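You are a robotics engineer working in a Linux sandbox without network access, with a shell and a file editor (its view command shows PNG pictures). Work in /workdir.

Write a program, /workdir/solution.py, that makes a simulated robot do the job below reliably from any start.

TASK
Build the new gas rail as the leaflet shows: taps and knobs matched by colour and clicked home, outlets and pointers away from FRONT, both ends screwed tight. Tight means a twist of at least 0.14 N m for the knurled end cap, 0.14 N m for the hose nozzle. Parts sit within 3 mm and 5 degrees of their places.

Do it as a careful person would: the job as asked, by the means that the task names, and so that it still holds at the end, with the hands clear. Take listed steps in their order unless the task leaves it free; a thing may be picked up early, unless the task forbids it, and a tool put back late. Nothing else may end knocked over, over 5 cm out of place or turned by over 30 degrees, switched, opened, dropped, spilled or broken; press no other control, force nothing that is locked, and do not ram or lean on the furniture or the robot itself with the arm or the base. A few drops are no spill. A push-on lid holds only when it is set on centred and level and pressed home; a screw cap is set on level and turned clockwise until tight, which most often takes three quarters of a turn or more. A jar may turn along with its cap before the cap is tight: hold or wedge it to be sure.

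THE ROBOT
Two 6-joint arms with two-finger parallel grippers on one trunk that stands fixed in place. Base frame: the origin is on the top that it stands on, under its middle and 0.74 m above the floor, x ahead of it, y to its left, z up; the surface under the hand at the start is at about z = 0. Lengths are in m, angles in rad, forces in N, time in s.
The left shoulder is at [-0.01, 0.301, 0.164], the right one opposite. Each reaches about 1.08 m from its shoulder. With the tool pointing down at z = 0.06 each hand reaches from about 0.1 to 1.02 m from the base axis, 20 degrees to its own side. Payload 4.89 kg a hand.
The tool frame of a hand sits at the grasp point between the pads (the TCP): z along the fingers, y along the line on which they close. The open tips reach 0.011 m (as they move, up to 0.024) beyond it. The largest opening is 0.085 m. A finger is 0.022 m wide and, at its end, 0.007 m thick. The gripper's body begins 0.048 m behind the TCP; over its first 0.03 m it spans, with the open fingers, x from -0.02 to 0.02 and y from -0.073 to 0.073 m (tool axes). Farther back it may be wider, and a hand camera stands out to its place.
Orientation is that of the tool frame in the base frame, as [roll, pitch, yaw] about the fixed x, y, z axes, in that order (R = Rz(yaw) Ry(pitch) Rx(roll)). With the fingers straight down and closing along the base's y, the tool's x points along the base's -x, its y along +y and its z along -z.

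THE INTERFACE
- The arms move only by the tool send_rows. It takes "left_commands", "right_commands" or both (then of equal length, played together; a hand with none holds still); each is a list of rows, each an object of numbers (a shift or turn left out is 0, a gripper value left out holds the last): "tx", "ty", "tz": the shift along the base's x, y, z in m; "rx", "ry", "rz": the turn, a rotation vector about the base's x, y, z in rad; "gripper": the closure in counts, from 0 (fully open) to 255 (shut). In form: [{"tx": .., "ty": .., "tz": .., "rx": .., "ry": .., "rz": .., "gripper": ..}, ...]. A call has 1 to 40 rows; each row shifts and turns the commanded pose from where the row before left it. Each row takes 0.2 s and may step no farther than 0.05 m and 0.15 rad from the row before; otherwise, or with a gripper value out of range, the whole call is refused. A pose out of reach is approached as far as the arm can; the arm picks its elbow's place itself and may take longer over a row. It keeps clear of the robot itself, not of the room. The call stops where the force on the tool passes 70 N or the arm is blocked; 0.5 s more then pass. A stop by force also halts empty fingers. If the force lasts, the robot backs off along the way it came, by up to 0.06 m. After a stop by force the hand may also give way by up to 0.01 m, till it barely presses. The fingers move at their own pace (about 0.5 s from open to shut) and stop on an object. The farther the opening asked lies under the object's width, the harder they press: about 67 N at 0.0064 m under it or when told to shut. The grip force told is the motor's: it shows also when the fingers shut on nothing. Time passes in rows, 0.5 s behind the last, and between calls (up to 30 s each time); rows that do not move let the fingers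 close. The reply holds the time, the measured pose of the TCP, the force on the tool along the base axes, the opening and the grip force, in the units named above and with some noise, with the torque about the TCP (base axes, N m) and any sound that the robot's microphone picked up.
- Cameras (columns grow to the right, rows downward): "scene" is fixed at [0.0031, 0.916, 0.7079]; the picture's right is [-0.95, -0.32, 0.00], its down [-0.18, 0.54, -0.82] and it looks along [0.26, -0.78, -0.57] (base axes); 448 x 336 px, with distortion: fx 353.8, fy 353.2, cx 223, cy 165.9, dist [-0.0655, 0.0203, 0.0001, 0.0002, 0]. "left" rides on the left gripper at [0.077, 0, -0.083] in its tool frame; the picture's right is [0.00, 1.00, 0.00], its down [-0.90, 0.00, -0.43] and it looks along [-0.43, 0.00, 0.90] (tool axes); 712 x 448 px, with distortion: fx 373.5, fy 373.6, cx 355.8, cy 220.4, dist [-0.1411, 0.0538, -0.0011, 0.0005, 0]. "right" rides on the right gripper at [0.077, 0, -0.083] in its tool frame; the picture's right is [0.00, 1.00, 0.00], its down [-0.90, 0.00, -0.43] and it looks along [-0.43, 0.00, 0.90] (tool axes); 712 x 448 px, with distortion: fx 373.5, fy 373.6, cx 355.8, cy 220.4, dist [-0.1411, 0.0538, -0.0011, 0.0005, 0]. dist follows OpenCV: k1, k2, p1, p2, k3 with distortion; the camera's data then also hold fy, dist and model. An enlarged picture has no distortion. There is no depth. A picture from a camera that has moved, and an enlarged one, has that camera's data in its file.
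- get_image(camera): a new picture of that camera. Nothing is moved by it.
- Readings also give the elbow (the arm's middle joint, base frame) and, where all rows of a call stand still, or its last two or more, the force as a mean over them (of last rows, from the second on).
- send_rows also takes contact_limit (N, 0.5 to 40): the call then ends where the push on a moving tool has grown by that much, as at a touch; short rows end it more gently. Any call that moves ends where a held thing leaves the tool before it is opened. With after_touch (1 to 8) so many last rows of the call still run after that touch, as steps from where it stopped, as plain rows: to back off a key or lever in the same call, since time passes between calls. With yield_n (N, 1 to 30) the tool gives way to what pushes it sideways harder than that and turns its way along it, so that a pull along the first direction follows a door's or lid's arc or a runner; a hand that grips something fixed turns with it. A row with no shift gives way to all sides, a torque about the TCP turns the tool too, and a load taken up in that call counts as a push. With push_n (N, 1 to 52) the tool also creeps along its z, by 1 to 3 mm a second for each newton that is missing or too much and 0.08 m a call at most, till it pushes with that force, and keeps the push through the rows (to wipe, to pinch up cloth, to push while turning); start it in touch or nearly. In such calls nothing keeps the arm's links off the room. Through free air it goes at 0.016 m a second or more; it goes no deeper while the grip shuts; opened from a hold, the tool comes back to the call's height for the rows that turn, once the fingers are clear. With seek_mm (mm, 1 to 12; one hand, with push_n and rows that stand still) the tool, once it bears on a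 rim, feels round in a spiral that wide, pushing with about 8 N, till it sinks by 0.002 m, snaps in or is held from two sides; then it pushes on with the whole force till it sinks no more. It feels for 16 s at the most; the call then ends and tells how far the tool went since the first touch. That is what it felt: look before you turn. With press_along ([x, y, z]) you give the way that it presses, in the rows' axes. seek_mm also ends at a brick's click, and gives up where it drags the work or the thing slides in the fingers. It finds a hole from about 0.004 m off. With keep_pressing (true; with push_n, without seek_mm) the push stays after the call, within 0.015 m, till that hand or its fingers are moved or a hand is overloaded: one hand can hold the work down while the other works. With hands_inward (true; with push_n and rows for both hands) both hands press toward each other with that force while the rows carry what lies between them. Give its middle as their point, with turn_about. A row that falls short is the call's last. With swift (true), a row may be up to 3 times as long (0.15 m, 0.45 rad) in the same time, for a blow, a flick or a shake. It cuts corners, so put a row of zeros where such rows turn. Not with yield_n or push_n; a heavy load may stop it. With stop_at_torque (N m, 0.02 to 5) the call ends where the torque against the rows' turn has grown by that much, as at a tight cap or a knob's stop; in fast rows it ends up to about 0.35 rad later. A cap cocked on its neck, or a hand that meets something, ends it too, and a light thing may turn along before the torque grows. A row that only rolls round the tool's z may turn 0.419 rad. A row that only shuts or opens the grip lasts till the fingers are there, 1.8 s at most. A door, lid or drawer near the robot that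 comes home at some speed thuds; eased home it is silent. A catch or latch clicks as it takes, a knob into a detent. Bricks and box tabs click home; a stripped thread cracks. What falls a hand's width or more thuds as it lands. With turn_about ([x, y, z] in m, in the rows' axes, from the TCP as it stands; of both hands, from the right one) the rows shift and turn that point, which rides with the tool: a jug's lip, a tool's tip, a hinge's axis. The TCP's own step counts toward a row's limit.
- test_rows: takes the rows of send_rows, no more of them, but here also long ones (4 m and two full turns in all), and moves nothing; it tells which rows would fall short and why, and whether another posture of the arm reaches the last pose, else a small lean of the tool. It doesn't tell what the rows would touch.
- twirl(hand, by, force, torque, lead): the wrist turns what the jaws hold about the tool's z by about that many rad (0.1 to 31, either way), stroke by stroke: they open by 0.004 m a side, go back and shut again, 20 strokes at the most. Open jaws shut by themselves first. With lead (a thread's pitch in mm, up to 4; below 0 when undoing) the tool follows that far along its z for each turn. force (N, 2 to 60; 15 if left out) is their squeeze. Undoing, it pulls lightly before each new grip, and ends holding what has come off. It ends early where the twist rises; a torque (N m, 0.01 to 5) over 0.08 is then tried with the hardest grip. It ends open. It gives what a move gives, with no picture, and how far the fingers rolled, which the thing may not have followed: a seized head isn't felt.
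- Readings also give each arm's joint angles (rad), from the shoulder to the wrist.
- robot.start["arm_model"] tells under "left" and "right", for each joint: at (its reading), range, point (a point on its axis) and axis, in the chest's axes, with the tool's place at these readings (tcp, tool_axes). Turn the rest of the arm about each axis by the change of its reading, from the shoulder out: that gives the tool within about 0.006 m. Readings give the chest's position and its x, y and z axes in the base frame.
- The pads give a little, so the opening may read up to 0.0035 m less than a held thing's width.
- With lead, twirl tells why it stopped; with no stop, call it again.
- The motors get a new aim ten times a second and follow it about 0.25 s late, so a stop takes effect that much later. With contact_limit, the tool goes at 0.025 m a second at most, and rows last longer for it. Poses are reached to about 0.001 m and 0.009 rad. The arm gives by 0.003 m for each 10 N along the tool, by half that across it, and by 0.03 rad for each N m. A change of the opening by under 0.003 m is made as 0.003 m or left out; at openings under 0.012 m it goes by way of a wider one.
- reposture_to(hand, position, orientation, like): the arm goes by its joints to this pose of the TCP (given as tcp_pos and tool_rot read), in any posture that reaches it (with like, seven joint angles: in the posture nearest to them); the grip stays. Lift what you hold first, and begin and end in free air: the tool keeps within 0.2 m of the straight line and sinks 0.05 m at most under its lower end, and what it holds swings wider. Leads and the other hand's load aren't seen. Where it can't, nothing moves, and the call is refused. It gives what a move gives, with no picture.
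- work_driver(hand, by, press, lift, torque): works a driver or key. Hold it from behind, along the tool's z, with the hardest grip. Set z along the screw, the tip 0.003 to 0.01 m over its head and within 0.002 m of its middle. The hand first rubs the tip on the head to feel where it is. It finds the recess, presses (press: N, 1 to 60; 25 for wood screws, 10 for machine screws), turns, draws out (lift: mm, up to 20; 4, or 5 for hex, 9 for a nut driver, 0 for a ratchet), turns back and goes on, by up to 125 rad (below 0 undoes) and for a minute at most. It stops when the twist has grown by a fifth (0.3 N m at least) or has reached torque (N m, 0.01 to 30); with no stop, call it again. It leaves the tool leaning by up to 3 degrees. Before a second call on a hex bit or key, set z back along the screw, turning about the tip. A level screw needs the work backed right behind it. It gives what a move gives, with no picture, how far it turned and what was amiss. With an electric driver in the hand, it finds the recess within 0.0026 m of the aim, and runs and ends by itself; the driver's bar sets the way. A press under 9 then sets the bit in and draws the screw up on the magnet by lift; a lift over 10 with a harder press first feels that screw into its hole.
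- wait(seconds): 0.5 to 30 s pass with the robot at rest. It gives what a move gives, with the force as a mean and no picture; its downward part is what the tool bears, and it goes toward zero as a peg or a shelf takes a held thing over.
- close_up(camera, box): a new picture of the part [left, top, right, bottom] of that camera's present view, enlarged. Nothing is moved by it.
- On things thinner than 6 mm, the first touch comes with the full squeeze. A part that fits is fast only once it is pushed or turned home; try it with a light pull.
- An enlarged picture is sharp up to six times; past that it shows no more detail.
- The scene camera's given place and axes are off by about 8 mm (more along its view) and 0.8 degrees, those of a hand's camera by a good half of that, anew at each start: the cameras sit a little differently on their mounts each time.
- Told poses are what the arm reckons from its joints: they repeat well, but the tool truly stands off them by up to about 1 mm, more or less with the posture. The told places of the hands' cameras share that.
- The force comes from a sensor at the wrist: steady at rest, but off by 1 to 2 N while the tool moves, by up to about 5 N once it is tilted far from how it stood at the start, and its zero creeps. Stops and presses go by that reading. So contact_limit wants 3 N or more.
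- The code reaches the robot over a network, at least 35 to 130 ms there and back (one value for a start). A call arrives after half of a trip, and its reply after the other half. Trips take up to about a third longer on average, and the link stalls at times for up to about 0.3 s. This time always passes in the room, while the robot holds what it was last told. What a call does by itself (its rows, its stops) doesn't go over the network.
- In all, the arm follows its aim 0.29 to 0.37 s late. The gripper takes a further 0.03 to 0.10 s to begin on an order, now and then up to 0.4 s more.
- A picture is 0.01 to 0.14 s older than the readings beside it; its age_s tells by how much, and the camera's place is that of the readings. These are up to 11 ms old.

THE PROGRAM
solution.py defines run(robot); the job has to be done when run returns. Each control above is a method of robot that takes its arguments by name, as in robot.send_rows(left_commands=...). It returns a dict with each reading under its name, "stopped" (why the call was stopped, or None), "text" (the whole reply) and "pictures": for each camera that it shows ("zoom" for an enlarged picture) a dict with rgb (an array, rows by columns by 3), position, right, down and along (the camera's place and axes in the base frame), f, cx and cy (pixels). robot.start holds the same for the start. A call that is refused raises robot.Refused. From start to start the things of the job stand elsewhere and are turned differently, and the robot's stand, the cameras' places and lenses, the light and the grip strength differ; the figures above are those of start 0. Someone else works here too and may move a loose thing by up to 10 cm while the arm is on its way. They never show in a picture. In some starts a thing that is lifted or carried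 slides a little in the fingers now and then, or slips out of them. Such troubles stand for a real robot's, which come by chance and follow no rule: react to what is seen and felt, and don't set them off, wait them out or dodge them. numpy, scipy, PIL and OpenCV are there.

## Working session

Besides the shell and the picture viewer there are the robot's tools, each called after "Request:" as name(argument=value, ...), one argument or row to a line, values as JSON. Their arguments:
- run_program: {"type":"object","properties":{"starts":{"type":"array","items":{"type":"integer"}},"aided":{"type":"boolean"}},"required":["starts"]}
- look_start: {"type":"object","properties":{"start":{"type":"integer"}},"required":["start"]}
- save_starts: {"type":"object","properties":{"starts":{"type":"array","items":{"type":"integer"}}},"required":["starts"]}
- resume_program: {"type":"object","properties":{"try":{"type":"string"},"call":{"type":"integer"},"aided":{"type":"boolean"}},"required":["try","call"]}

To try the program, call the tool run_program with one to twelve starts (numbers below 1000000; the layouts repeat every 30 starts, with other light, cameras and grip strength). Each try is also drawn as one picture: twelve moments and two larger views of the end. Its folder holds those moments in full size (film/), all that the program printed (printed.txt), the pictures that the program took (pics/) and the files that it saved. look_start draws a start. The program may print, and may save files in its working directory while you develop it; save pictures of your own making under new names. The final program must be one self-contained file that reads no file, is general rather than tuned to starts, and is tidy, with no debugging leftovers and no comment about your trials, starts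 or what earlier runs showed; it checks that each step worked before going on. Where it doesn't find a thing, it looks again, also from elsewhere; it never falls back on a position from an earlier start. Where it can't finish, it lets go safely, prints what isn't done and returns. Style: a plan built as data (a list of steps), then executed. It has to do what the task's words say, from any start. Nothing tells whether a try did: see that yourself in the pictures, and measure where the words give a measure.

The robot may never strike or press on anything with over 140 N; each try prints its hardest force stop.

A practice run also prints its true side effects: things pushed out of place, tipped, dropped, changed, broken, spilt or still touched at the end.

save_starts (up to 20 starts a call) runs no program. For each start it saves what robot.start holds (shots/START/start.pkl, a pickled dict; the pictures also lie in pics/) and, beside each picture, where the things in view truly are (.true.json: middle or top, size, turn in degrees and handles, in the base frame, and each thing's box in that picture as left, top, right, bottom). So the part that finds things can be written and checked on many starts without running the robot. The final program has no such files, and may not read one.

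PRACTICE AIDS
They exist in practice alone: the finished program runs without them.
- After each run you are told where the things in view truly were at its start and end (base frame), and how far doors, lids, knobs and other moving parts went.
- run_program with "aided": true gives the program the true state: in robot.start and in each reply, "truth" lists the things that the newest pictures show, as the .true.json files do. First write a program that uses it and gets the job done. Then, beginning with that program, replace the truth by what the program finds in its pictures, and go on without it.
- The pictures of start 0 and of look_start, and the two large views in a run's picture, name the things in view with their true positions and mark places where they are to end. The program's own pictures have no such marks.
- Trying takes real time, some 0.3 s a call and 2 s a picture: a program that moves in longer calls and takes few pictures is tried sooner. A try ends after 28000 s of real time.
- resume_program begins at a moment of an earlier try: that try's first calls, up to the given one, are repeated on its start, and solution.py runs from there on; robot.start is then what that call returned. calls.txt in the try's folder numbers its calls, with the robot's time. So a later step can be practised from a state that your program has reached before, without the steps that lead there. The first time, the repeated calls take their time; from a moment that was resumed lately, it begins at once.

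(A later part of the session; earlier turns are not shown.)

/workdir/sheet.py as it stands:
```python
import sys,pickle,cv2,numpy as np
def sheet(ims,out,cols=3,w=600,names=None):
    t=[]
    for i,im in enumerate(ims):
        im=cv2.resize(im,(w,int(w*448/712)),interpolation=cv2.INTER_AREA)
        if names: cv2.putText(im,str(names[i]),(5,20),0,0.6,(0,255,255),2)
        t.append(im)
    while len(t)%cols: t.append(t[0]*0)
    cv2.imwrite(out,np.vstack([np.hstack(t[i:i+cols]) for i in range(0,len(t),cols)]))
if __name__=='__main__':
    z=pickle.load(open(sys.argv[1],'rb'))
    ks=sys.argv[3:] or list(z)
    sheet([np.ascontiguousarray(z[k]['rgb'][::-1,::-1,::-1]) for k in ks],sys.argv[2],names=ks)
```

```bash
cd /workdir && cat dev.py ov.py; cat layouts.txt | head -80
```

```text
"""Development wrapper: logs to log.txt and saves overlays; main.py stays clean."""
import os; os.environ['OMP_NUM_THREADS']='1'; os.environ['OPENBLAS_NUM_THREADS']='1'
import sys,time,functools,traceback,importlib.util
import numpy as np, cv2
cv2.setNumThreads(1)
spec=importlib.util.spec_from_file_location('main','/workdir/main.py'); m=importlib.util.module_from_spec(spec); sys.modules['main']=m; spec.loader.exec_module(m)
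np.set_printoptions(precision=1,suppress=True,linewidth=200)
S=dict(t=0,n=0,job=None,k=0,truth=None,depth=0)
LOG=open('log.txt','w')
def log(*a): print(f"{S['t']:6.1f} #{S['n']}",' '*S['depth'],*a,file=LOG,flush=True)
def P(p): return f"{p[:3,3]*1e3} tilt{m.angle(p[:3,2],m.Z)/m.DEG:.0f} z>{np.arctan2(p[1,2],p[0,2])/m.DEG:.0f} x>{np.arctan2(p[1,0],p[0,0])/m.DEG:.0f}"
def draw(v,shape,pose,name,mm=45):
    im=np.ascontiguousarray(v.rgb[...,::-1]).copy()
    try:
        for u in v.outline(shape,pose)[1]: cv2.circle(im,tuple((u*16).round().astype(int)),16,(255,0,255),-1,cv2.LINE_AA,4)
    except Exception as e: pass
    S['k']+=1; f=f"o{S['k']:03d}_{name.replace(' ','_')}.jpg"; cv2.imwrite(f,im,[1,80]); return f
class Proxy:
    def __init__(s,r): s._r=r; s.start=r.start; s.Refused=r.Refused
    def __getattr__(s,name):
        def f(**k):
            r=getattr(s._r,name)(**k); S['t']=r.get('time',S['t'])
            if name=='send_rows':
                S['n']+=1; h='left' if 'left_commands' in k else 'right'; rows=k[h+'_commands']
                d=np.array([[x.get(c,0) for c in('tx','ty','tz','rx','ry','rz')] for x in rows]).sum(0)
                log('.',h[0],len(rows),d[:3]*1e3,f'{np.linalg.norm(d[3:]):.2f}',rows[0].get('gripper',''),{a:b for a,b in k.items() if 'comm' not in a} or '','->',np.array(r[h+'_tcp_pos'])*1e3,'F',r[h+'_ft_force'],'Tz',r[h+'_ft_torque'][2],'w',r[h+'_gripper_width'],r[h+'_finger_force'],'q',r[h+'_joint angles'][-1],r.get('heard') or '',(r['stopped'] or '')[:110].replace('stopped in ',''))
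            elif name=='test_rows':
                if 'short' in r['text']: log('oracle',r['text'][:200])
            if r.get('truth'): S['truth']=r['truth']['things'] if isinstance(r['truth'],dict) else r['truth']
            return r
        return f
def wrap(owner,name,after=None,before=None):
    fn=getattr(owner,name)
    @functools.wraps(fn)
    def g(*a,**k):
        if before: log(*before(*a,**k))
        S['depth']+=1
        try: r=fn(*a,**k)
        finally: S['depth']-=1
        if after: log(*after(r,*a,**k))
        return r
    setattr(owner,name,g)
def tr(p):
    if not S['truth']: return ''
    t=min((t for t in S['truth'] if 'centre' in t),key=lambda t:np.linalg.norm(t['centre']-p)); return f"TRUE {t['name']} {np.array(t['centre'])*1e3} y{t.get('yaw')} t{t.get('tilt')}"
last={}
_rec=m.recognise
def rec(v,kind,*a):
    t=_rec(v,kind,*a); last.setdefault('rec',[]).append((t,v)); return t
m.recognise=rec
def ident(r,job,point,kinds):
    c=last.pop('rec'); t,v=max(c,key=lambda x:x[0].score)
    return 'ID',t.kind.name,f'{t.score:.2f}','' if r else 'REJ',t.middle*1e3,P(t.pose).split('] ')[1],[round(float(x[0].score),2) for x in c],draw(v,t.kind.shape,t.pose,'id'),tr(t.middle)
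wrap(m.Job,'identify',ident)
_pol=m.polish
def pol(v,shape,guesses,*a,**k):
    r=_pol(v,shape,guesses,*a,**k); last['pol']=(v,shape,guesses[0],r)
    who=sys._getframe(1).f_code.co_name
    if who!='recognise':
        g=guesses[0]; ax=a[1] if len(a)>1 else np.eye(3)
        log('FIT',who,f'{r[0]:.2f}','d',(m.apply(r[1],shape.middle)-m.apply(g,shape.middle))@ax*1e3,m.turn_between(g,r[1])@ax/m.DEG,draw(v,shape,r[1],who))
    return r
m.polish=pol
wrap(m,'fit_rail',lambda r,v,g,*a:('RAIL',f'{r[0]:.2f}',r[1][:3,3]*1e3,(r[1][:3,3]-g[:3,3])*1e3,f'{np.arctan2(r[1][1,0],r[1][0,0])/m.DEG:.2f}',draw(v,m.RAIL,r[1],'rail') if r[0]<.5 else ''))
wrap(m,'calibrate',lambda r,v,g:('CAL',len(v),P(r[0]),f'{r[1]:.2f}',v[0].camera.mount[:3]*1e3,v[0].camera.mount[3:]/m.DEG,np.round(v[0].camera.tint,2).tolist()))
wrap(m.Job,'choose',lambda g,job,t,seat:('GRIP',t.kind.name,g.arm.side,f'cost {g.cost:.1f} lean {m.angle(g.tool[:3,2],-m.Z)/m.DEG:.0f} slant {m.slant(g.load.pose)/m.DEG:.0f} open {g.opening*1e3:.0f}','tool',g.tool[:3,3]*1e3,'hold',g.load.middle*1e3,g.load.pose[:3,2].round(2).tolist(),'goal',g.goals[0][:3,3]*1e3))
for n in('set_up','survey','put_on','screw','click','inspect','recover','insert','set_down','scan','regrip'):
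    wrap(m.Job,n,before=lambda job,*a,n=n:('==',n,*[x.kind.name if isinstance(x,m.Seat) else x if isinstance(x,(str,tuple)) else '' for x in a]))
for st in m.PLAN: st.actions=tuple(getattr(m.Job,a.__name__) for a in st.actions)
def _print(*a): log('!!',*a); print(f"{S['t']:.0f}",*a)
m.print=_print
def run(robot):
    try: m.run(Proxy(robot))
    except Exception: log(traceback.format_exc()); raise
    finally: log('cpu',time.process_time())
import sys,glob,cv2
from sheet import sheet
d=glob.glob(f'/workdir/runs/{sys.argv[1]}*')[0] if '/' not in sys.argv[1] else sys.argv[1]
fs=[glob.glob(f'{d}/o{int(k):03d}_*.jpg')[0] for k in sys.argv[2:]]
n=len(fs); cols=1 if n==1 else 2 if n<=4 else 3 if n<=9 else 4
sheet([cv2.imread(f) for f in fs],'/workdir/v/a.png',cols=cols,w=712 if n<=4 else 520 if n<=9 else 400,names=[f.split('/')[-1][:-4] for f in fs])
== 0 [0.4746, 0.0229, 0.2972] [0.56, -0.3953, 0.3649] [-0.0001, -0.0, 0.164]
   ignition switch [0.51,-0.181,0.018] y-104.0 t0; ignition switch [0.341,-0.13,0.018] y61.0 t0; small tap [0.442,0.338,0.047] y0.0 t0; small knob [0.442,-0.24,0.025] y-70.0 t0; medium tap [0.362,0.338,0.047] y0.0 t0; medium knob [0.362,-0.24,0.025] y-125.0 t0; large tap [0.282,0.338,0.047] y0.0 t0; large knob [0.282,-0.24,0.025] y-80.0 t0; knurled end cap [0.436,0.454,0.023] y124.0 t0; hose nozzle [0.512,0.194,0.026] y-52.0 t90; new manifold [0.372,0.08,0.051] y-90.0 t0; rail work board [0.372,0.08,0.014] y-90.0 t0; wok hob leaflet [0.641,-0.155,0.133] y-90.0 t0; orange t-shirt [0.368,-0.428,0.036] yNone tNone; rail leaflet [0.651,0.299,0.133] y-91.0 t0; washing basket [0.377,-0.431,0.04] y0.0 t0
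== 1 [0.3884, -0.015, 0.3589] [0.5041, -0.6055, 0.3069] [-0.0003, -0.0, 0.164]
   ignition switch [0.397,-0.102,0.018] y-145.0 t0; ignition switch [0.196,-0.121,0.018] y-171.0 t0; ignition switch [0.114,-0.259,0.006] y111.0 t0; small tap [0.392,0.288,0.047] y0.0 t0; small knob [0.392,-0.29,0.025] y-70.0 t0; medium tap [0.312,0.288,0.047] y0.0 t0; medium knob [0.299,-0.307,0.025] y168.0 t0; large tap [0.232,0.288,0.047] y0.0 t0; large knob [0.232,-0.29,0.025] y-80.0 t0; knurled end cap [0.34,0.374,0.023] y139.0 t0; hose nozzle [0.399,0.173,0.026] y-32.0 t90; new manifold [0.322,0.03,0.051] y-90.0 t0; orange t-shirt [0.318,-0.478,0.036] yNone tNone; washing basket [0.327,-0.481,0.04] y0.0 t0; rail work board [0.322,0.03,0.014] y-90.0 t0; wok hob leaflet [0.591,-0.205,0.133] y-90.0 t0
== 2 [0.5293, 0.1869, 0.36] [0.475, -0.2977, 0.3198] [0.0003, 0.0001, 0.164]
   ignition switch [0.416,0.086,0.018] y-107.0 t0; ignition switch [0.247,-0.123,0.018] y86.0 t0; ignition switch [0.153,-0.123,0.014] y95.0 t90; small tap [0.392,0.338,0.047] y0.0 t0; small knob [0.396,-0.259,0.025] y-164.0 t0; medium tap [0.312,0.338,0.047] y0.0 t0; medium knob [0.295,-0.259,0.025] y135.0 t0; large tap [0.232,0.338,0.047] y0.0 t0; large knob [0.232,-0.24,0.025] y-80.0 t0; knurled end cap [0.424,0.257,0.023] y-84.0 t0; hose nozzle [0.266,0.424,0.026] y-33.0 t90; wok hob leaflet [0.591,-0.155,0.133] y-90.0 t0; rail leaflet [0.601,0.332,0.133] y-90.0 t0; orange t-shirt [0.318,-0.428,0.036] yNone tNone; washing basket [0.327,-0.431,0.04] y0.0 t0; new manifold [0.322,0.08,0.051] y-90.0 t0
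== 3 [0.5586, 0.0495, 0.323] [0.4985, -0.4077, 0.3716] [-0.0001, -0.0002, 0.1639]
   ignition switch [0.474,0.095,0.018] y-32.0 t0; ignition switch [0.348,-0.221,0.018] y-32.0 t0; ignition switch [0.227,-0.228,0.018] y-5.0 t0; small tap [0.442,0.288,0.047] y0.0 t0; small knob [0.442,-0.29,0.025] y-70.0 t0; medium tap [0.362,0.288,0.047] y0.0 t0; medium knob [0.359,-0.282,0.025] y48.0 t0; large tap [0.282,0.288,0.047] y0.0 t0; large knob [0.282,-0.29,0.025] y-80.0 t0; knurled end cap [0.402,0.326,0.023] y-91.0 t0; hose nozzle [0.441,0.033,0.026] y95.0 t90; rail leaflet [0.641,0.265,0.133] y-90.0 t0; new manifold [0.372,0.03,0.051] y-90.0 t0; wok hob leaflet [0.641,-0.205,0.133] y-90.0 t0; orange t-shirt [0.368,-0.478,0.036] yNone tNone; rail work board [0.372,0.03,0.014] y-90.0 t0
== 4 [0.5564, 0.069, 0.3409] [0.5143, -0.4274, 0.3167] [0.0001, 0.0, 0.164]
   ignition switch [0.506,-0.098,0.018] y90.0 t0; ignition switch [0.315,-0.148,0.018] y89.0 t0; ignition switch [0.087,-0.222,0.006] y106.0 t0; small tap [0.442,0.338,0.047] y0.0 t0; small knob [0.442,-0.24,0.025] y-70.0 t0; medium tap [0.362,0.338,0.047] y0.0 t0; medium knob [0.362,-0.24,0.025] y-125.0 t0; large tap [0.282,0.338,0.047] y0.0 t0; knurled end cap [0.443,0.252,0.023] y-14.0 t0; hose nozzle [0.367,0.449,0.026] y121.0 t90; orange t-shirt [0.368,-0.428,0.036] yNone tNone; washing basket [0.377,-0.431,0.04] y0.0 t0; wok hob leaflet [0.641,-0.155,0.133] y-90.0 t0; new manifold [0.372,0.08,0.051] y-90.0 t0; rail leaflet [0.649,0.312,0.133] y-89.0 t0; rail work board [0.372,0.08,0.014] y-90.0 t0
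== 5 [0.4732, 0.0347, 0.3] [0.4738, -0.4486, 0.3067] [0.0, -0.0, 0.164]
   ignition switch [0.502,-0.067,0.018] y178.0 t0; ignition switch [0.337,-0.175,0.018] y-26.0 t0; ignition switch [0.208,-0.21,0.013] y103.0 t33; small tap [0.442,0.288,0.047] y0.0 t0; small knob [0.46,-0.288,0.025] y-10.0 t0; medium tap [0.362,0.288,0.047] y0.0 t0; medium knob [0.362,-0.29,0.025] y-125.0 t0; large tap [0.282,0.288,0.047] y0.0 t0; large knob [0.282,-0.29,0.025] y-80.0 t0; knurled end cap [0.483,0.173,0.023] y-106.0 t0; hose nozzle [0.476,0.394,0.026] y152.0 t90; new manifold [0.372,0.03,0.051] y-90.0 t0; orange t-shirt [0.368,-0.478,0.036] yNone tNone; washing basket [0.377,-0.481,0.04] y0.0 t0; rail work board [0.372,0.03,0.014] y-90.0 t0; rail leaflet [0.641,0.265,0.133] y-90.0 t0
== 6 [0.555, 0.08, 0.3598] [0.4927, -0.3762, 0.2818] [0.0001, -0.0, 0.1642]
   ignition switch [0.487,-0.037,0.018] y-156.0 t0; ignition switch [0.311,-0.172,0.018] y-159.0 t0; ignition switch [0.236,-0.158,0.018] y-36.0 t0; small tap [0.442,0.338,0.047] y0.0 t0; small knob [0.442,-0.24,0.025] y-70.0 t0; medium tap [0.362,0.338,0.047] y0.0 t0; medium knob [0.362,-0.24,0.025] y-125.0 t0; large tap [0.282,0.338,0.047] y0.0 t0; large knob [0.282,-0.24,0.025] y-80.0 t0; knurled end cap [0.326,0.46,0.023] y108.0 t0; hose nozzle [0.456,0.221,0.026] y55.0 t90; orange t-shirt [0.368,-0.428,0.036] yNone tNone; washing basket [0.377,-0.431,0.04] y0.0 t0; wok hob leaflet [0.641,-0.155,0.133] y-90.0 t0; new manifold [0.372,0.08,0.051] y-90.0 t0; rail work board [0.372,0.08,0.014] y-90.0 t0
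== 7 [0.5609, 0.0335, 0.2726] [0.5361, -0.4791, 0.3102] [0.0, 0.0001, 0.1642]
   ignition switch [0.414,-0.081,0.018] y-108.0 t0; ignition switch [0.334,-0.186,0.018] y-5.0 t0; small tap [0.392,0.288,0.047] y0.0 t0; small knob [0.372,-0.286,0.025] y-157.0 t0; medium tap [0.312,0.288,0.047] y0.0 t0; medium knob [0.312,-0.29,0.025] y-125.0 t0; large tap [0.232,0.288,0.047] y0.0 t0; large knob [0.232,-0.29,0.025] y-80.0 t0; knurled end cap [0.304,0.392,0.023] y9.0 t0; hose nozzle [0.383,0.338,0.026] y95.0 t90; rail leaflet [0.596,0.26,0.133] y-89.0 t0; wok hob leaflet [0.591,-0.205,0.133] y-90.0 t0; new manifold [0.322,0.03,0.051] y-90.0 t0; orange t-shirt [0.318,-0.478,0.036] yNone tNone; washing basket [0.327,-0.481,0.04] y0.0 t0; rail work board [0.322,0.03,0.014] y-90.0 t0
== 8 [0.5438, 0.1379, 0.3277] [0.5606, -0.3804, 0.374] [-0.0, 0.0, 0.1638]
   ignition switch [0.48,-0.018,0.018] y8.0 t0; ignition switch [0.328,-0.072,0.018] y-72.0 t0; ignition switch [0.224,-0.125,0.018] y-39.0 t0; small tap [0.442,0.388,0.047] y0.0 t0; small knob [0.442,-0.19,0.025] y-70.0 t0; medium tap [0.362,0.388,0.047] y0.0 t0; medium knob [0.367,-0.204,0.025] y-4.0 t0; large tap [0.282,0.388,0.047] y0.0 t0; large knob [0.266,-0.188,0.025] y36.0 t0; knurled end cap [0.36,0.466,0.023] y-66.0 t0; hose nozzle [0.47,0.227,0.026] y3.0 t90; new manifold [0.372,0.13,0.051] y-90.0 t0; rail leaflet [0.643,0.37,0.133] y-90.0 t0; wok hob leaflet [0.641,-0.105,0.133] y-90.0 t0; rail work board [0.372,0.13,0.014] y-90.0 t0; orange t-shirt [0.368,-0.378,0.036] yNone tNone
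== 9 [0.3838, -0.0595, 0.313] [0.4017, -0.5553, 0.3374] [0.0001, 0.0001, 0.164]
   ignition switch [0.455,-0.272,0.018] y15.0 t0; ignition switch [0.249,-0.207,0.018] y67.0 t0; ignition switch [0.14,-0.199,0.006] y85.0 t0; small tap [0.392,0.238,0.047] y0.0 t0; small knob [0.392,-0.34,0.025] y-70.0 t0; medium tap [0.312,0.238,0.047] y0.0 t0; medium knob [0.312,-0.34,0.025] y-125.0 t0; large tap [0.232,0.238,0.047] y0.0 t0; large knob [0.232,-0.34,0.025] y-80.0 t0; knurled end cap [0.45,0.319,0.023] y-112.0 t0; hose nozzle [0.42,0.075,0.026] y159.0 t90; new manifold [0.322,-0.02,0.051] y-90.0 t0; orange t-shirt [0.318,-0.528,0.036] yNone tNone; rail work board [0.322,-0.02,0.014] y-90.0 t0; washing basket [0.327,-0.531,0.04] y0.0 t0; wok hob leaflet [0.591,-0.255,0.133] y-90.0 t0
== 10 [0.5465, 0.125, 0.3423] [0.6369, -0.4209, 0.2976] [0.0001, 0.0001, 0.164]
   ignition switch [0.436,0.061,0.018] y-116.0 t0; ignition switch [0.293,-0.123,0.018] y-110.0 t0; ignition switch [0.194,-0.087,0.018] y-114.0 t0; small tap [0.392,0.338,0.047] y0.0 t0; small knob [0.392,-0.24,0.025] y-70.0 t0; medium tap [0.312,0.338,0.047] y0.0 t0; medium knob [0.312,-0.24,0.025] y-125.0 t0; large tap [0.232,0.338,0.047] y0.0 t0; large knob [0.232,-0.24,0.025] y-80.0 t0; knurled end cap [0.326,0.475,0.023] y-92.0 t0; hose nozzle [0.347,0.392,0.026] y-154.0 t90; rail leaflet [0.597,0.285,0.133] y-92.0 t0; wok hob leaflet [0.591,-0.155,0.133] y-90.0 t0; new manifold [0.322,0.08,0.051] y-90.0 t0; rail work board [0.322,0.08,0.014] y-90.0 t0; orange t-shirt [0.318,-0.428,0.036] yNone tNone
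== 11 [0.6136, 0.2455, 0.3028] [0.6024, -0.313, 0.3435] [-0.0001, 0.0, 0.1639]
   ignition switch [0.447,0.192,0.018] y-96.0 t0; ignition switch [0.337,-0.078,0.018] y-176.0 t0; ignition switch [0.255,-0.064,0.018] y169.0 t0; small tap [0.442,0.388,0.047] y0.0 t0; small knob [0.442,-0.19,0.025] y-70.0 t0; medium tap [0.362,0.388,0.047] y0.0 t0; medium knob [0.362,-0.19,0.025] y-125.0 t0; large tap [0.282,0.388,0.047] y0.0 t0; large knob [0.282,-0.19,0.025] y-80.0 t0; knurled end cap [0.308,0.439,0.023] y-102.0 t0; hose nozzle [0.473,0.26,0.026] y86.0 t90; rail leaflet [0.646,0.333,0.133] y-89.0 t0; wok hob leaflet [0.641,-0.105,0.133] y-90.0 t0; new manifold [0.372,0.13,0.051] y-90.0 t0; orange t-shirt [0.368,-0.378,0.036] yNone tNone; rail work board [0.372,0.13,0.014] y-90.0 t0
== 12 [0.6409, 0.0931, 0.2857] [0.5105, -0.4322, 0.366] [0.0001, 0.0, 0.1641]
   ignition switch [0.461,0.118,0.018] y122.0 t0; ignition switch [0.299,-0.117,0.018] y-104.0 t0; ignition switch [0.252,-0.225,0.018] y-123.0 t0; small tap [0.442,0.288,0.047] y0.0 t0; small knob [0.442,-0.29,0.025] y-70.0 t0; medium tap [0.362,0.288,0.047] y0.0 t0; medium knob [0.362,-0.29,0.025] y-125.0 t0; large tap [0.282,0.288,0.047] y0.0 t0; large knob [0.282,-0.29,0.025] y-80.0 t0; knurled end cap [0.41,0.232,0.023] y8.0 t0; hose nozzle [0.491,0.209,0.026] y-123.0 t90; rail leaflet [0.641,0.265,0.133] y-90.0 t0; wok hob leaflet [0.641,-0.205,0.133] y-90.0 t0; orange t-shirt [0.368,-0.478,0.036] yNone tNone; new manifold [0.372,0.03,0.051] y-90.0 t0; washing basket [0.377,-0.481,0.04] y0.0 t0
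== 13 [0.5921, 0.3288, 0.2966] [0.4977, -0.2583, 0.3435] [-0.0002, 0.0, 0.1641]
   ignition switch [0.439,0.131,0.018] y147.0 t0; ignition switch [0.273,-0.071,0.018] y159.0 t0; small tap [0.392,0.388,0.047] y0.0 t0; small knob [0.402,-0.21,0.025] y141.0 t0; medium tap [0.312,0.388,0.047] y0.0 t0; medium knob [0.312,-0.19,0.025] y-125.0 t0; large tap [0.232,0.388,0.047] y0.0 t0; large knob [0.232,-0.19,0.025] y-80.0 t0; knurled end cap [0.277,0.44,0.023] y43.0 t0; hose nozzle [0.351,0.566,0.014] y113.0 t89; rail leaflet [0.602,0.381,0.133] y-90.0 t0; wok hob leaflet [0.591,-0.105,0.133] y-90.0 t0; orange t-shirt [0.318,-0.378,0.036] yNone tNone; washing basket [0.327,-0.381,0.04] y0.0 t0; new manifold [0.322,0.13,0.051] y-90.0 t0; rail work board [0.322,0.13,0.014] y-90.0 t0
== 14 [0.3883, 0.0018, 0.3707] [0.467, -0.5405, 0.2773] [0.0001, 0.0001, 0.1639]
   ignition switch [0.434,-0.086,0.018] y32.0 t0; ignition switch [0.294,-0.275,0.018] y27.0 t0; ignition switch [0.178,-0.256,0.018] y-67.0 t0; small tap [0.392,0.238,0.047] y0.0 t0; small knob [0.392,-0.34,0.025] y-70.0 t0; medium tap [0.312,0.238,0.047] y0.0 t0; medium knob [0.327,-0.341,0.025] y43.0 t0; large tap [0.232,0.238,0.047] y0.0 t0; large knob [0.232,-0.34,0.025] y-80.0 t0; knurled end cap [0.441,0.347,0.023] y-23.0 t0; hose nozzle [0.398,0.293,0.026] y62.0 t90; orange t-shirt [0.318,-0.528,0.036] yNone tNone; washing basket [0.327,-0.531,0.04] y0.0 t0; new manifold [0.322,-0.02,0.051] y-90.0 t0; wok hob leaflet [0.591,-0.255,0.133] y-90.0 t0; rail work board [0.322,-0.02,0.014] y-90.0 t0
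== 15 [0.3854, -0.0479, 0.319] [0.4677, -0.4812, 0.3427] [0.0, 0.0001, 0.1639]
   ignition switch [0.488,-0.148,0.018] y147.0 t0; ignition switch [0.294,-0.21,0.018] y69.0 t0; ignition switch [0.221,-0.285,0.018] y-20.0 t0; small tap [0.442,0.288,0.047] y0.0 t0; small knob [0.442,-0.29,0.025] y-70.0 t0; medium tap [0.362,0.288,0.047] y0.0 t0; medium knob [0.357,-0.27,0.025] y148.0 t0; large tap [0.282,0.288,0.047] y0.0 t0; large knob [0.282,-0.29,0.025] y-80.0 t0; knurled end cap [0.469,0.398,0.023] y-30.0 t0; hose nozzle [0.502,0.047,0.026] y74.0 t90; new manifold [0.372,0.03,0.051] y-90.0 t0; orange t-shirt [0.368,-0.478,0.036] yNone tNone; rail work board [0.372,0.03,0.014] y-90.0 t0; washing basket [0.377,-0.481,0.04] y0.0 t0; wok hob leaflet [0.641,-0.205,0.133] y-90.0 t0
== 16 [0.551, 0.1045, 0.2965] [0.6222, -0.4045, 0.2825] [-0.0001, -0.0002, 0.164]
   ignition switch [0.511,0.091,0.018] y60.0 t0; ignition switch [0.361,-0.223,0.018] y-179.0 t0; ignition switch [0.251,-0.161,0.018] y-179.0 t0; small tap [0.442,0.288,0.047] y0.0 t0; small knob [0.439,-0.309,0.025] y55.0 t0; medium tap [0.362,0.288,0.047] y0.0 t0; medium knob [0.371,-0.308,0.025] y-146.0 t0; large tap [0.282,0.288,0.047] y0.0 t0; large knob [0.282,-0.29,0.025] y-80.0 t0; knurled end cap [0.498,0.195,0.023] y-67.0 t0; hose nozzle [0.368,0.394,0.026] y-144.0 t90; wok hob leaflet [0.641,-0.205,0.133] y-90.0 t0; rail leaflet [0.649,0.293,0.133] y-90.0 t0; new manifold [0.372,0.03,0.051] y-90.0 t0; rail work board [0.372,0.03,0.014] y-90.0 t0; orange t-shirt [0.368,-0.478,0.036] yNone tNone
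== 17 [0.625, 0.2414, 0.3044] [0.6038, -0.3235, 0.3152] [-0.0001, 0.0, 0.164]
   ignition switch [0.465,0.173,0.018] y4.0 t0; ignition switch [0.242,-0.032,0.018] y38.0 t0; ignition switch [0.16,-0.219,0.006] y132.0 t0; small tap [0.442,0.388,0.047] y0.0 t0; small knob [0.442,-0.19,0.025] y-70.0 t0; medium tap [0.362,0.388,0.047] y0.0 t0; medium knob [0.348,-0.185,0.025] y7.0 t0; large knob [0.282,-0.19,0.025] y-80.0 t0; knurled end cap [0.418,0.332,0.023] y156.0 t0; hose nozzle [0.474,0.303,0.026] y-88.0 t90; rail leaflet [0.648,0.374,0.133] y-89.0 t0; wok hob leaflet [0.641,-0.105,0.133] y-90.0 t0; orange t-shirt [0.368,-0.378,0.036] yNone tNone; washing basket [0.377,-0.381,0.04] y0.0 t0; new manifold [0.372,0.13,0.051] y-90.0 t0; rail work board [0.372,0.13,0.014] y-90.0 t0
== 18 [0.4668, 0.0853, 0.3706] [0.6025, -0.4535, 0.3363] [-0.0001, 0.0001, 0.1641]
   ignition switch [0.502,-0.067,0.018] y72.0 t0; ignition switch [0.268,-0.127,0.018] y-79.0 t0; ignition switch [0.226,-0.224,0.018] y-13.0 t0; small tap [0.442,0.288,0.047] y0.0 t0; small knob [0.426,-0.306,0.025] y-72.0 t0; medium tap [0.362,0.288,0.047] y0.0 t0; medium knob [0.362,-0.29,0.025] y-125.0 t0; large tap [0.282,0.288,0.047] y0.0 t0; large knob [0.282,-0.29,0.025] y-80.0 t0; knurled end cap [0.417,0.375,0.023] y-5.0 t0; hose nozzle [0.391,0.471,0.014] y76.0 t89; new manifold [0.372,0.03,0.051] y-90.0 t0; wok hob leaflet [0.641,-0.205,0.133] y-90.0 t0; rail leaflet [0.642,0.244,0.133] y-91.0 t0; rail work board [0.372,0.03,0.014] y-90.0 t0; orange t-shirt [0.368,-0.478,0.036] yNone tNone
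== 19 [0.5291, 0.1873, 0.3699] [0.471, -0.3046, 0.2932] [0.0001, 0.0, 0.164]
   ignition switch [0.404,0.007,0.018] y135.0 t0; ignition switch [0.227,-0.028,0.018] y-45.0 t0; ignition switch [0.205,-0.132,0.018] y118.0 t0; small tap [0.392,0.388,0.047] y0.0 t0; small knob [0.392,-0.19,0.025] y-70.0 t0; medium tap [0.312,0.388,0.047] y0.0 t0; medium knob [0.312,-0.19,0.025] y-125.0 t0; large tap [0.232,0.388,0.047] y0.0 t0; large knob [0.232,-0.19,0.025] y-80.0 t0; knurled end cap [0.382,0.558,0.013] y6.0 t87; hose nozzle [0.437,0.305,0.026] y121.0 t90; orange t-shirt [0.318,-0.378,0.036] yNone tNone; wok hob leaflet [0.591,-0.105,0.133] y-90.0 t0; washing basket [0.327,-0.381,0.04] y0.0 t0; rail leaflet [0.6,0.358,0.133] y-91.0 t0; new manifold [0.322,0.13,0.051] y-90.0 t0
== 20 [0.5533, 0.0921, 0.2854] [0.5672, -0.4231, 0.2714] [-0.0, -0.0001, 0.1639]
   ignition switch [0.496,-0.06,0.018] y172.0 t0; ignition switch [0.167,-0.133,0.006] y-104.0 t0; ignition switch [0.211,-0.221,0.014] y90.0 t43; small tap [0.442,0.288,0.047] y0.0 t0; small knob [0.435,-0.266,0.025] y30.0 t0; medium tap [0.362,0.288,0.047] y0.0 t0; medium knob [0.355,-0.275,0.025] y99.0 t0; large tap [0.282,0.288,0.047] y0.0 t0; large knob [0.263,-0.282,0.025] y76.0 t0; knurled end cap [0.337,0.416,0.023] y17.0 t0; hose nozzle [0.462,0.412,0.026] y-12.0 t85; rail leaflet [0.641,0.265,0.133] y-90.0 t0; wok hob leaflet [0.641,-0.205,0.133] y-90.0 t0; orange t-shirt [0.368,-0.478,0.036] yNone tNone; new manifold [0.372,0.03,0.051] y-90.0 t0; washing basket [0.377,-0.481,0.04] y0.0 t0
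== 21 [0.5607, -0.0132, 0.3092] [0.2923, -0.768, 0.3385] [-0.0001, -0.0001, 0.1641]
   ignition switch [0.415,-0.046,0.018] y-50.0 t0; ignition switch [0.229,-0.218,0.018] y11.0 t0; ignition switch [0.177,-0.32,0.018] y96.0 t0; small tap [0.392,0.188,0.047] y0.0 t0; small knob [0.404,-0.385,0.025] y-98.0 t0; medium tap [0.312,0.188,0.047] y0.0 t0; medium knob [0.312,-0.39,0.025] y-125.0 t0; large tap [0.232,0.188,0.047] y0.0 t0; large knob [0.232,-0.39,0.025] y-80.0 t0; knurled end cap [0.221,0.312,0.023] y-107.0 t0; hose nozzle [0.442,0.216,0.026] y-33.0 t90; rail leaflet [0.591,0.165,0.133] y-90.0 t0; orange t-shirt [0.318,-0.578,0.036] yNone tNone; new manifold [0.322,-0.07,0.051] y-90.0 t0; washing basket [0.327,-0.581,0.04] y0.0 t0; wok hob leaflet [0.591,-0.305,0.133] y-90.0 t0
== 22 [0.39, 0.6571, 0.4077] [0.6125, -0.3261, 0.3168] [0.0001, 0.0001, 0.164]
   ignition switch [0.31,-0.084,0.018] y98.0 t0; ignition switch [0.153,-0.224,0.011] y-142.0 t26; small tap [0.392,0.388,0.047] y0.0 t0; small knob [0.401,-0.199,0.025] y-52.0 t0; medium tap [0.312,0.388,0.047] y0.0 t0; medium knob [0.312,-0.19,0.025] y-125.0 t0; large tap [0.232,0.388,0.047] y0.0 t0; large knob [0.232,-0.19,0.025] y-80.0 t0; knurled end cap [0.333,0.524,0.023] y8.0 t0; hose nozzle [0.433,0.466,0.026] y180.0 t90; wok hob leaflet [0.591,-0.105,0.133] y-90.0 t0; checked tea towel [0.355,0.67,0.021] yNone tNone; orange t-shirt [0.318,-0.378,0.036] yNone tNone; washing basket [0.327,-0.381,0.04] y0.0 t0
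== 23 [0.4735, -0.0333, 0.2802] [0.4426, -0.4791, 0.3343] [-0.0002, -0.0001, 0.164]
   ignition switch [0.456,-0.386,0.018] y114.0 t0; ignition switch [0.29,-0.238,0.018] y-26.0 t0; ignition switch [0.184,-0.206,0.018] y-167.0 t0; small tap [0.392,0.238,0.047] y0.0 t0; small knob [0.38,-0.33,0.025] y-50.0 t0; medium tap [0.312,0.238,0.047] y0.0 t0; medium knob [0.297,-0.34,0.025] y175.0 t0; large tap [0.232,0.238,0.047] y0.0 t0; large knob [0.232,-0.34,0.025] y-80.0 t0; knurled end cap [0.297,0.358,0.023] y20.0 t0; hose nozzle [0.361,0.374,0.026] y-23.0 t90; new manifold [0.322,-0.02,0.051] y-90.0 t0; rail work board [0.322,-0.02,0.014] y-90.0 t0; wok hob leaflet [0.591,-0.255,0.133] y-90.0 t0; orange t-shirt [0.318,-0.528,0.036] yNone tNone; rail leaflet [0.591,0.215,0.133] y-90.0 t0
== 24 [0.5891, 0.2364, 0.3288] [0.5047, -0.2458, 0.3764] [0.0001, 0.0002, 0.1639]
   ignition switch [0.497,0.082,0.018] y-167.0 t0; ignition switch [0.321,-0.072,0.018] y48.0 t0; small tap [0.442,0.388,0.047] y0.0 t0; small knob [0.446,-0.203,0.025] y74.0 t0; medium tap [0.362,0.388,0.047] y0.0 t0; medium knob [0.362,-0.19,0.025] y-125.0 t0; large tap [0.282,0.388,0.047] y0.0 t0; large knob [0.282,-0.19,0.025] y-80.0 t0; knurled end cap [0.508,0.311,0.023] y129.0 t0; hose nozzle [0.459,0.284,0.026] y10.0 t90; rail leaflet [0.641,0.365,0.133] y-90.0 t0; wok hob leaflet [0.641,-0.105,0.133] y-90.0 t0; new manifold [0.372,0.13,0.051] y-90.0 t0; orange t-shirt [0.368,-0.378,0.036] yNone tNone; rail work board [0.372,0.13,0.014] y-90.0 t0; washing basket [0.377,-0.381,0.04] y0.0 t0
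== 25 [0.3876, -0.0235, 0.3784] [0.4746, -0.3941, 0.2862] [0.0001, 0.0, 0.1641]
   ignition switch [0.499,-0.292,0.018] y4.0 t0; ignition switch [0.362,-0.2,0.018] y-90.0 t0; ignition switch [0.241,-0.158,0.018] y-112.0 t0; small tap [0.442,0.288,0.047] y0.0 t0; small knob [0.45,-0.277,0.025] y-101.0 t0; medium tap [0.362,0.288,0.047] y0.0 t0; medium knob [0.362,-0.29,0.025] y-125.0 t0; large tap [0.282,0.288,0.047] y0.0 t0; large knob [0.282,-0.29,0.025] y-80.0 t0; knurled end cap [0.465,0.454,0.013] y-3.0 t87; hose nozzle [0.472,0.191,0.026] y-174.0 t90; orange t-shirt [0.368,-0.478,0.036] yNone tNone; washing basket [0.377,-0.481,0.04] y0.0 t0; wok hob leaflet [0.641,-0.205,0.133] y-90.0 t0; new manifold [0.372,0.03,0.051] y-90.0 t0; rail work board [0.372,0.03,0.014] y-90.0 t0
== 26 [0.4744, -0.0197, 0.2886] [0.3931, -0.4886, 0.3652] [-0.0001, 0.0001, 0.164]
   ignition switch [0.486,-0.267,0.018] y-4.0 t0; ignition switch [0.225,-0.222,0.018] y10.0 t0; small tap [0.442,0.188,0.047] y0.0 t0; small knob [0.442,-0.39,0.025] y-70.0 t0; medium tap [0.362,0.188,0.047] y0.0 t0; medium knob [0.362,-0.39,0.025] y-125.0 t0; large tap [0.282,0.188,0.047] y0.0 t0; large knob [0.282,-0.39,0.025] y-80.0 t0; knurled end cap [0.308,0.312,0.023] y114.0 t0; hose nozzle [0.464,0.063,0.026] y-168.0 t90; new manifold [0.372,-0.07,0.051] y-90.0 t0; rail work board [0.372,-0.07,0.014] y-90.0 t0; orange t-shirt [0.368,-0.578,0.036] yNone tNone; rail leaflet [0.644,0.218,0.133] y-90.0 t0; washing basket [0.377,-0.581,0.04] y0.0 t0; wok hob leaflet [0.641,-0.305,0.133] y-90.0 t0
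== 27 [0.4576, 0.4302, 0.3237] [0.4611, -0.5192, 0.2753] [-0.0, -0.0001, 0.164]
   ignition switch [0.332,-0.33,0.018] y-88.0 t0; ignition switch [0.205,-0.113,0.018] y-162.0 t0; ignition switch [0.23,-0.178,0.018] y32.0 t0; small tap [0.392,0.288,0.047] y0.0 t0; small knob [0.382,-0.282,0.025] y74.0 t0; medium tap [0.312,0.288,0.047] y0.0 t0; medium knob [0.3,-0.28,0.025] y173.0 t0; large knob [0.232,-0.29,0.025] y-80.0 t0; knurled end cap [0.319,0.414,0.023] y99.0 t0; hose nozzle [0.406,0.172,0.026] y-77.0 t90; orange t-shirt [0.318,-0.478,0.036] yNone tNone; washing basket [0.327,-0.481,0.04] y0.0 t0; rail leaflet [0.593,0.274,0.133] y-89.0 t0; checked tea towel [0.355,0.57,0.021] yNone tNone; wok hob leaflet [0.591,-0.205,0.133] y-90.0 t0
== 28 [0.4653, 0.0962, 0.3598] [0.5489, -0.378, 0.3129] [-0.0, 0.0, 0.164]
   ignition switch [0.504,-0.116,0.018] y35.0 t0; ignition switch [0.357,-0.185,0.018] y-2.0 t0; ignition switch [0.211,-0.139,0.014] y105.0 t42; small tap [0.442,0.288,0.047] y0.0 t0; small knob [0.442,-0.29,0.025] y-70.0 t0; medium tap [0.362,0.288,0.047] y0.0 t0; medium knob [0.344,-0.294,0.025] y-22.0 t0; large tap [0.282,0.288,0.047] y0.0 t0; large knob [0.282,-0.29,0.025] y-80.0 t0; knurled end cap [0.495,0.423,0.023] y-129.0 t0; hose nozzle [0.33,0.373,0.026] y11.0 t90; wok hob leaflet [0.641,-0.205,0.133] y-90.0 t0; new manifold [0.372,0.03,0.051] y-90.0 t0; orange t-shirt [0.368,-0.478,0.036] yNone tNone; washing basket [0.377,-0.481,0.04] y0.0 t0; rail leaflet [0.642,0.246,0.133] y-90.0 t0
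== 29 [0.3857, -0.0464, 0.3463] [0.5294, -0.519, 0.3358] [-0.0, 0.0001, 0.1639]
   ignition switch [0.474,-0.184,0.018] y-122.0 t0; ignition switch [0.299,-0.165,0.018] y-136.0 t0; ignition switch [0.212,-0.221,0.014] y154.0 t46; small tap [0.442,0.288,0.047] y0.0 t0; small knob [0.423,-0.295,0.025] y73.0 t0; medium tap [0.362,0.288,0.047] y0.0 t0; medium knob [0.362,-0.29,0.025] y-125.0 t0; large tap [0.282,0.288,0.047] y0.0 t0; large knob [0.264,-0.293,0.025] y179.0 t0; knurled end cap [0.417,0.429,0.023] y13.0 t0; hose nozzle [0.447,0.081,0.026] y132.0 t90; new manifold [0.372,0.03,0.051] y-90.0 t0; orange t-shirt [0.368,-0.478,0.036] yNone tNone; washing basket [0.377,-0.481,0.04] y0.0 t0; rail work board [0.372,0.03,0.014] y-90.0 t0; wok hob leaflet [0.641,-0.205,0.133] y-90.0 t0
```

```bash
cd /workdir; cat dv.py data.py; cat collect13.py; ls runs; ls runs/015*| head -30; du -sh runs; df -h /workdir
```

```text
import os; os.environ['OMP_NUM_THREADS']='1'
from main import *
from data import load
from sheet import sheet
import pickle,time,json,sys
np.set_printoptions(precision=2,suppress=True,linewidth=170)
def draw(v,shape,pose,im=None,col=(255,0,255),spots=True):
    if im is None: im=np.ascontiguousarray(v.rgb[...,::-1]).copy()
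    for u in v.outline(shape,pose)[1]: cv2.circle(im,tuple((u*16).round().astype(int)),14,col,-1,cv2.LINE_AA,4)
    if spots:
        for n,us in v.spots(shape,pose):
            for u in v.pixels(us): cv2.circle(im,tuple((u*16).round().astype(int)),14,(255,255,0),-1,cv2.LINE_AA,4)
    return im
def crop(v,im,X,mm=45):
    c=v.pixels(X); h=int(mm*v.scale(X)); w=int(h*712/448)
    return cv2.getRectSubPix(im,(2*w,2*h),tuple(map(float,c)))
def truth(p,name): return [t for t in p['truth'] if name in t['name']]
STARTS=[2,7,13,19,22,24,25,26]
import pickle,cv2,numpy as np
def load(s,run='013'):
    z=pickle.load(open(f'/workdir/runs/{run}_start{s}/z.pkl','rb'))
    for k,p in z.items():
        if 'png' in p: p['rgb']=cv2.imdecode(p.pop('png'),1)
    return z
import sys,time; sys.path.insert(0,'/workdir')
from devlib import *
LOOK=ry(D(25.6))@DOWN
def run(robot):
    d=Dev(robot); out={}; known=[]
    def note(r):
        t=r['truth']; t=t['things'] if isinstance(t,dict) else t
        for x in t:
            old=[k for k in known if k['name']==x['name'] and (np.linalg.norm(np.array(k['centre'])-x['centre'])<0.02)]
            for o in old: known.remove(o)
            known.append(x)
        return t
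    def keep(n,r,c):
        p=dict(r['pictures'][c]); p['png']=cv2.imencode('.png',p.pop('rgb'))[1]; p['truth']=note(r); out[n]=p; return p
    def pic(h,n): return keep(h+'_'+n,robot.get_image(camera=h),h)
    def zoom(h,n,P,X,size):
        c=project(P,X)[0]; dist=(np.array(X)-P['position'])@P['along']; hh=min(max(size/dist*P['f']/2,38),223); ww=hh*712/448
        x0=np.clip(c[0]-ww,0,712-2*ww); y0=np.clip(c[1]-hh,0,448-2*hh)
        keep(h+'_'+n,robot.close_up(camera=h,box=[int(x0),int(y0),int(x0+2*ww),int(y0+2*hh)]),'zoom')
    def go(h,p,R): 
        d.move(h,p,R); d.rows(h,[{}])
        if np.linalg.norm(d.pose(h)[0]-p)>0.004: print('short',h,p,d.pose(h)[0])
    def camto(h,c): go(h,np.array(c)-LOOK@CAM,LOOK)
    def calib(h):
        for k,yaw in enumerate([0,70,-70]):
            R=rz(D(yaw))@DOWN; go(h,M+[0,0,0.22]+0.01*R[:,0],R); P=pic(h,f'cal{k}')
            for j,y in enumerate([-0.08,0.08]): zoom(h,f'cal{k}_{j}',P,M+[0,y,0.07],0.13)
    def hover(h,names):
        for i,x in enumerate([k for k in list(known) if any(n in k['name'] for n in names)]):
            X=np.array(x['centre']); R=DOWN if X[0]>0.17 else rz(D(100))@DOWN
            go(h,[X[0],X[1],0.17],R); P=pic(h,f'hov{i}'); zoom(h,f'hov{i}_{x["name"]}',P,X,0.085)
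    d.move('right',[0.42,-0.45,0.34],DOWN)
    camto('left',[0.42,0.05,0.42]); pic('left','first')
    M=np.array([k for k in known if 'manifold' in k['name']][0]['centre']); M[2]=0
    calib('left')
    camto('left',M+[0.10,0.30,0.42]); P=pic('left','s0')
    for i,x in enumerate([k for k in list(known) if any(n in k['name'] for n in ['cap','nozzle'])]): zoom('left',f'far{i}_{x["name"]}',P,x['centre'],0.1)
    hover('left',['cap','nozzle','medium gas'])
    go('left',[0.42,0.5,0.34],DOWN)
    calib('right')
    camto('right',M+[0.10,-0.15,0.42]); pic('right','s0')
    camto('right',[0.26,-0.15,0.42]); pic('right','s1')
    hover('right',['switch','knob'])
    pickle.dump(out,open('z.pkl','wb'))
002_start1
004_start0
005_start0
006_start0
007_start0
008_start0
009_start0
010_start0
010_start1
010_start3
011_start0
012_start0
012_start5
012_start6
013_start13
013_start19
013_start2
013_start22
013_start24
013_start25
013_start26
013_start7
014_start26
015_start2
calls.txt
film
film.png
log.txt
o001_rail.jpg
o002_rail.jpg
o003_id.jpg
o004_id.jpg
o005_id.jpg
o006_id.jpg
o007_id.jpg
o008_id.jpg
o009_id.jpg
o010_id.jpg
o011_id.jpg
o012_id.jpg
o013_id.jpg
o014_id.jpg
o015_rail.jpg
o016_rail.jpg
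o017_id.jpg
o018_id.jpg
o019_id.jpg
o020_id.jpg
o021_id.jpg
o022_id.jpg
o023_id.jpg
o024_id.jpg
o025_id.jpg
o026_id.jpg
740M	runs
Filesystem      Size  Used Avail Use% Mounted on
/dev/vda        252G  2.3G   79G   3% /
```

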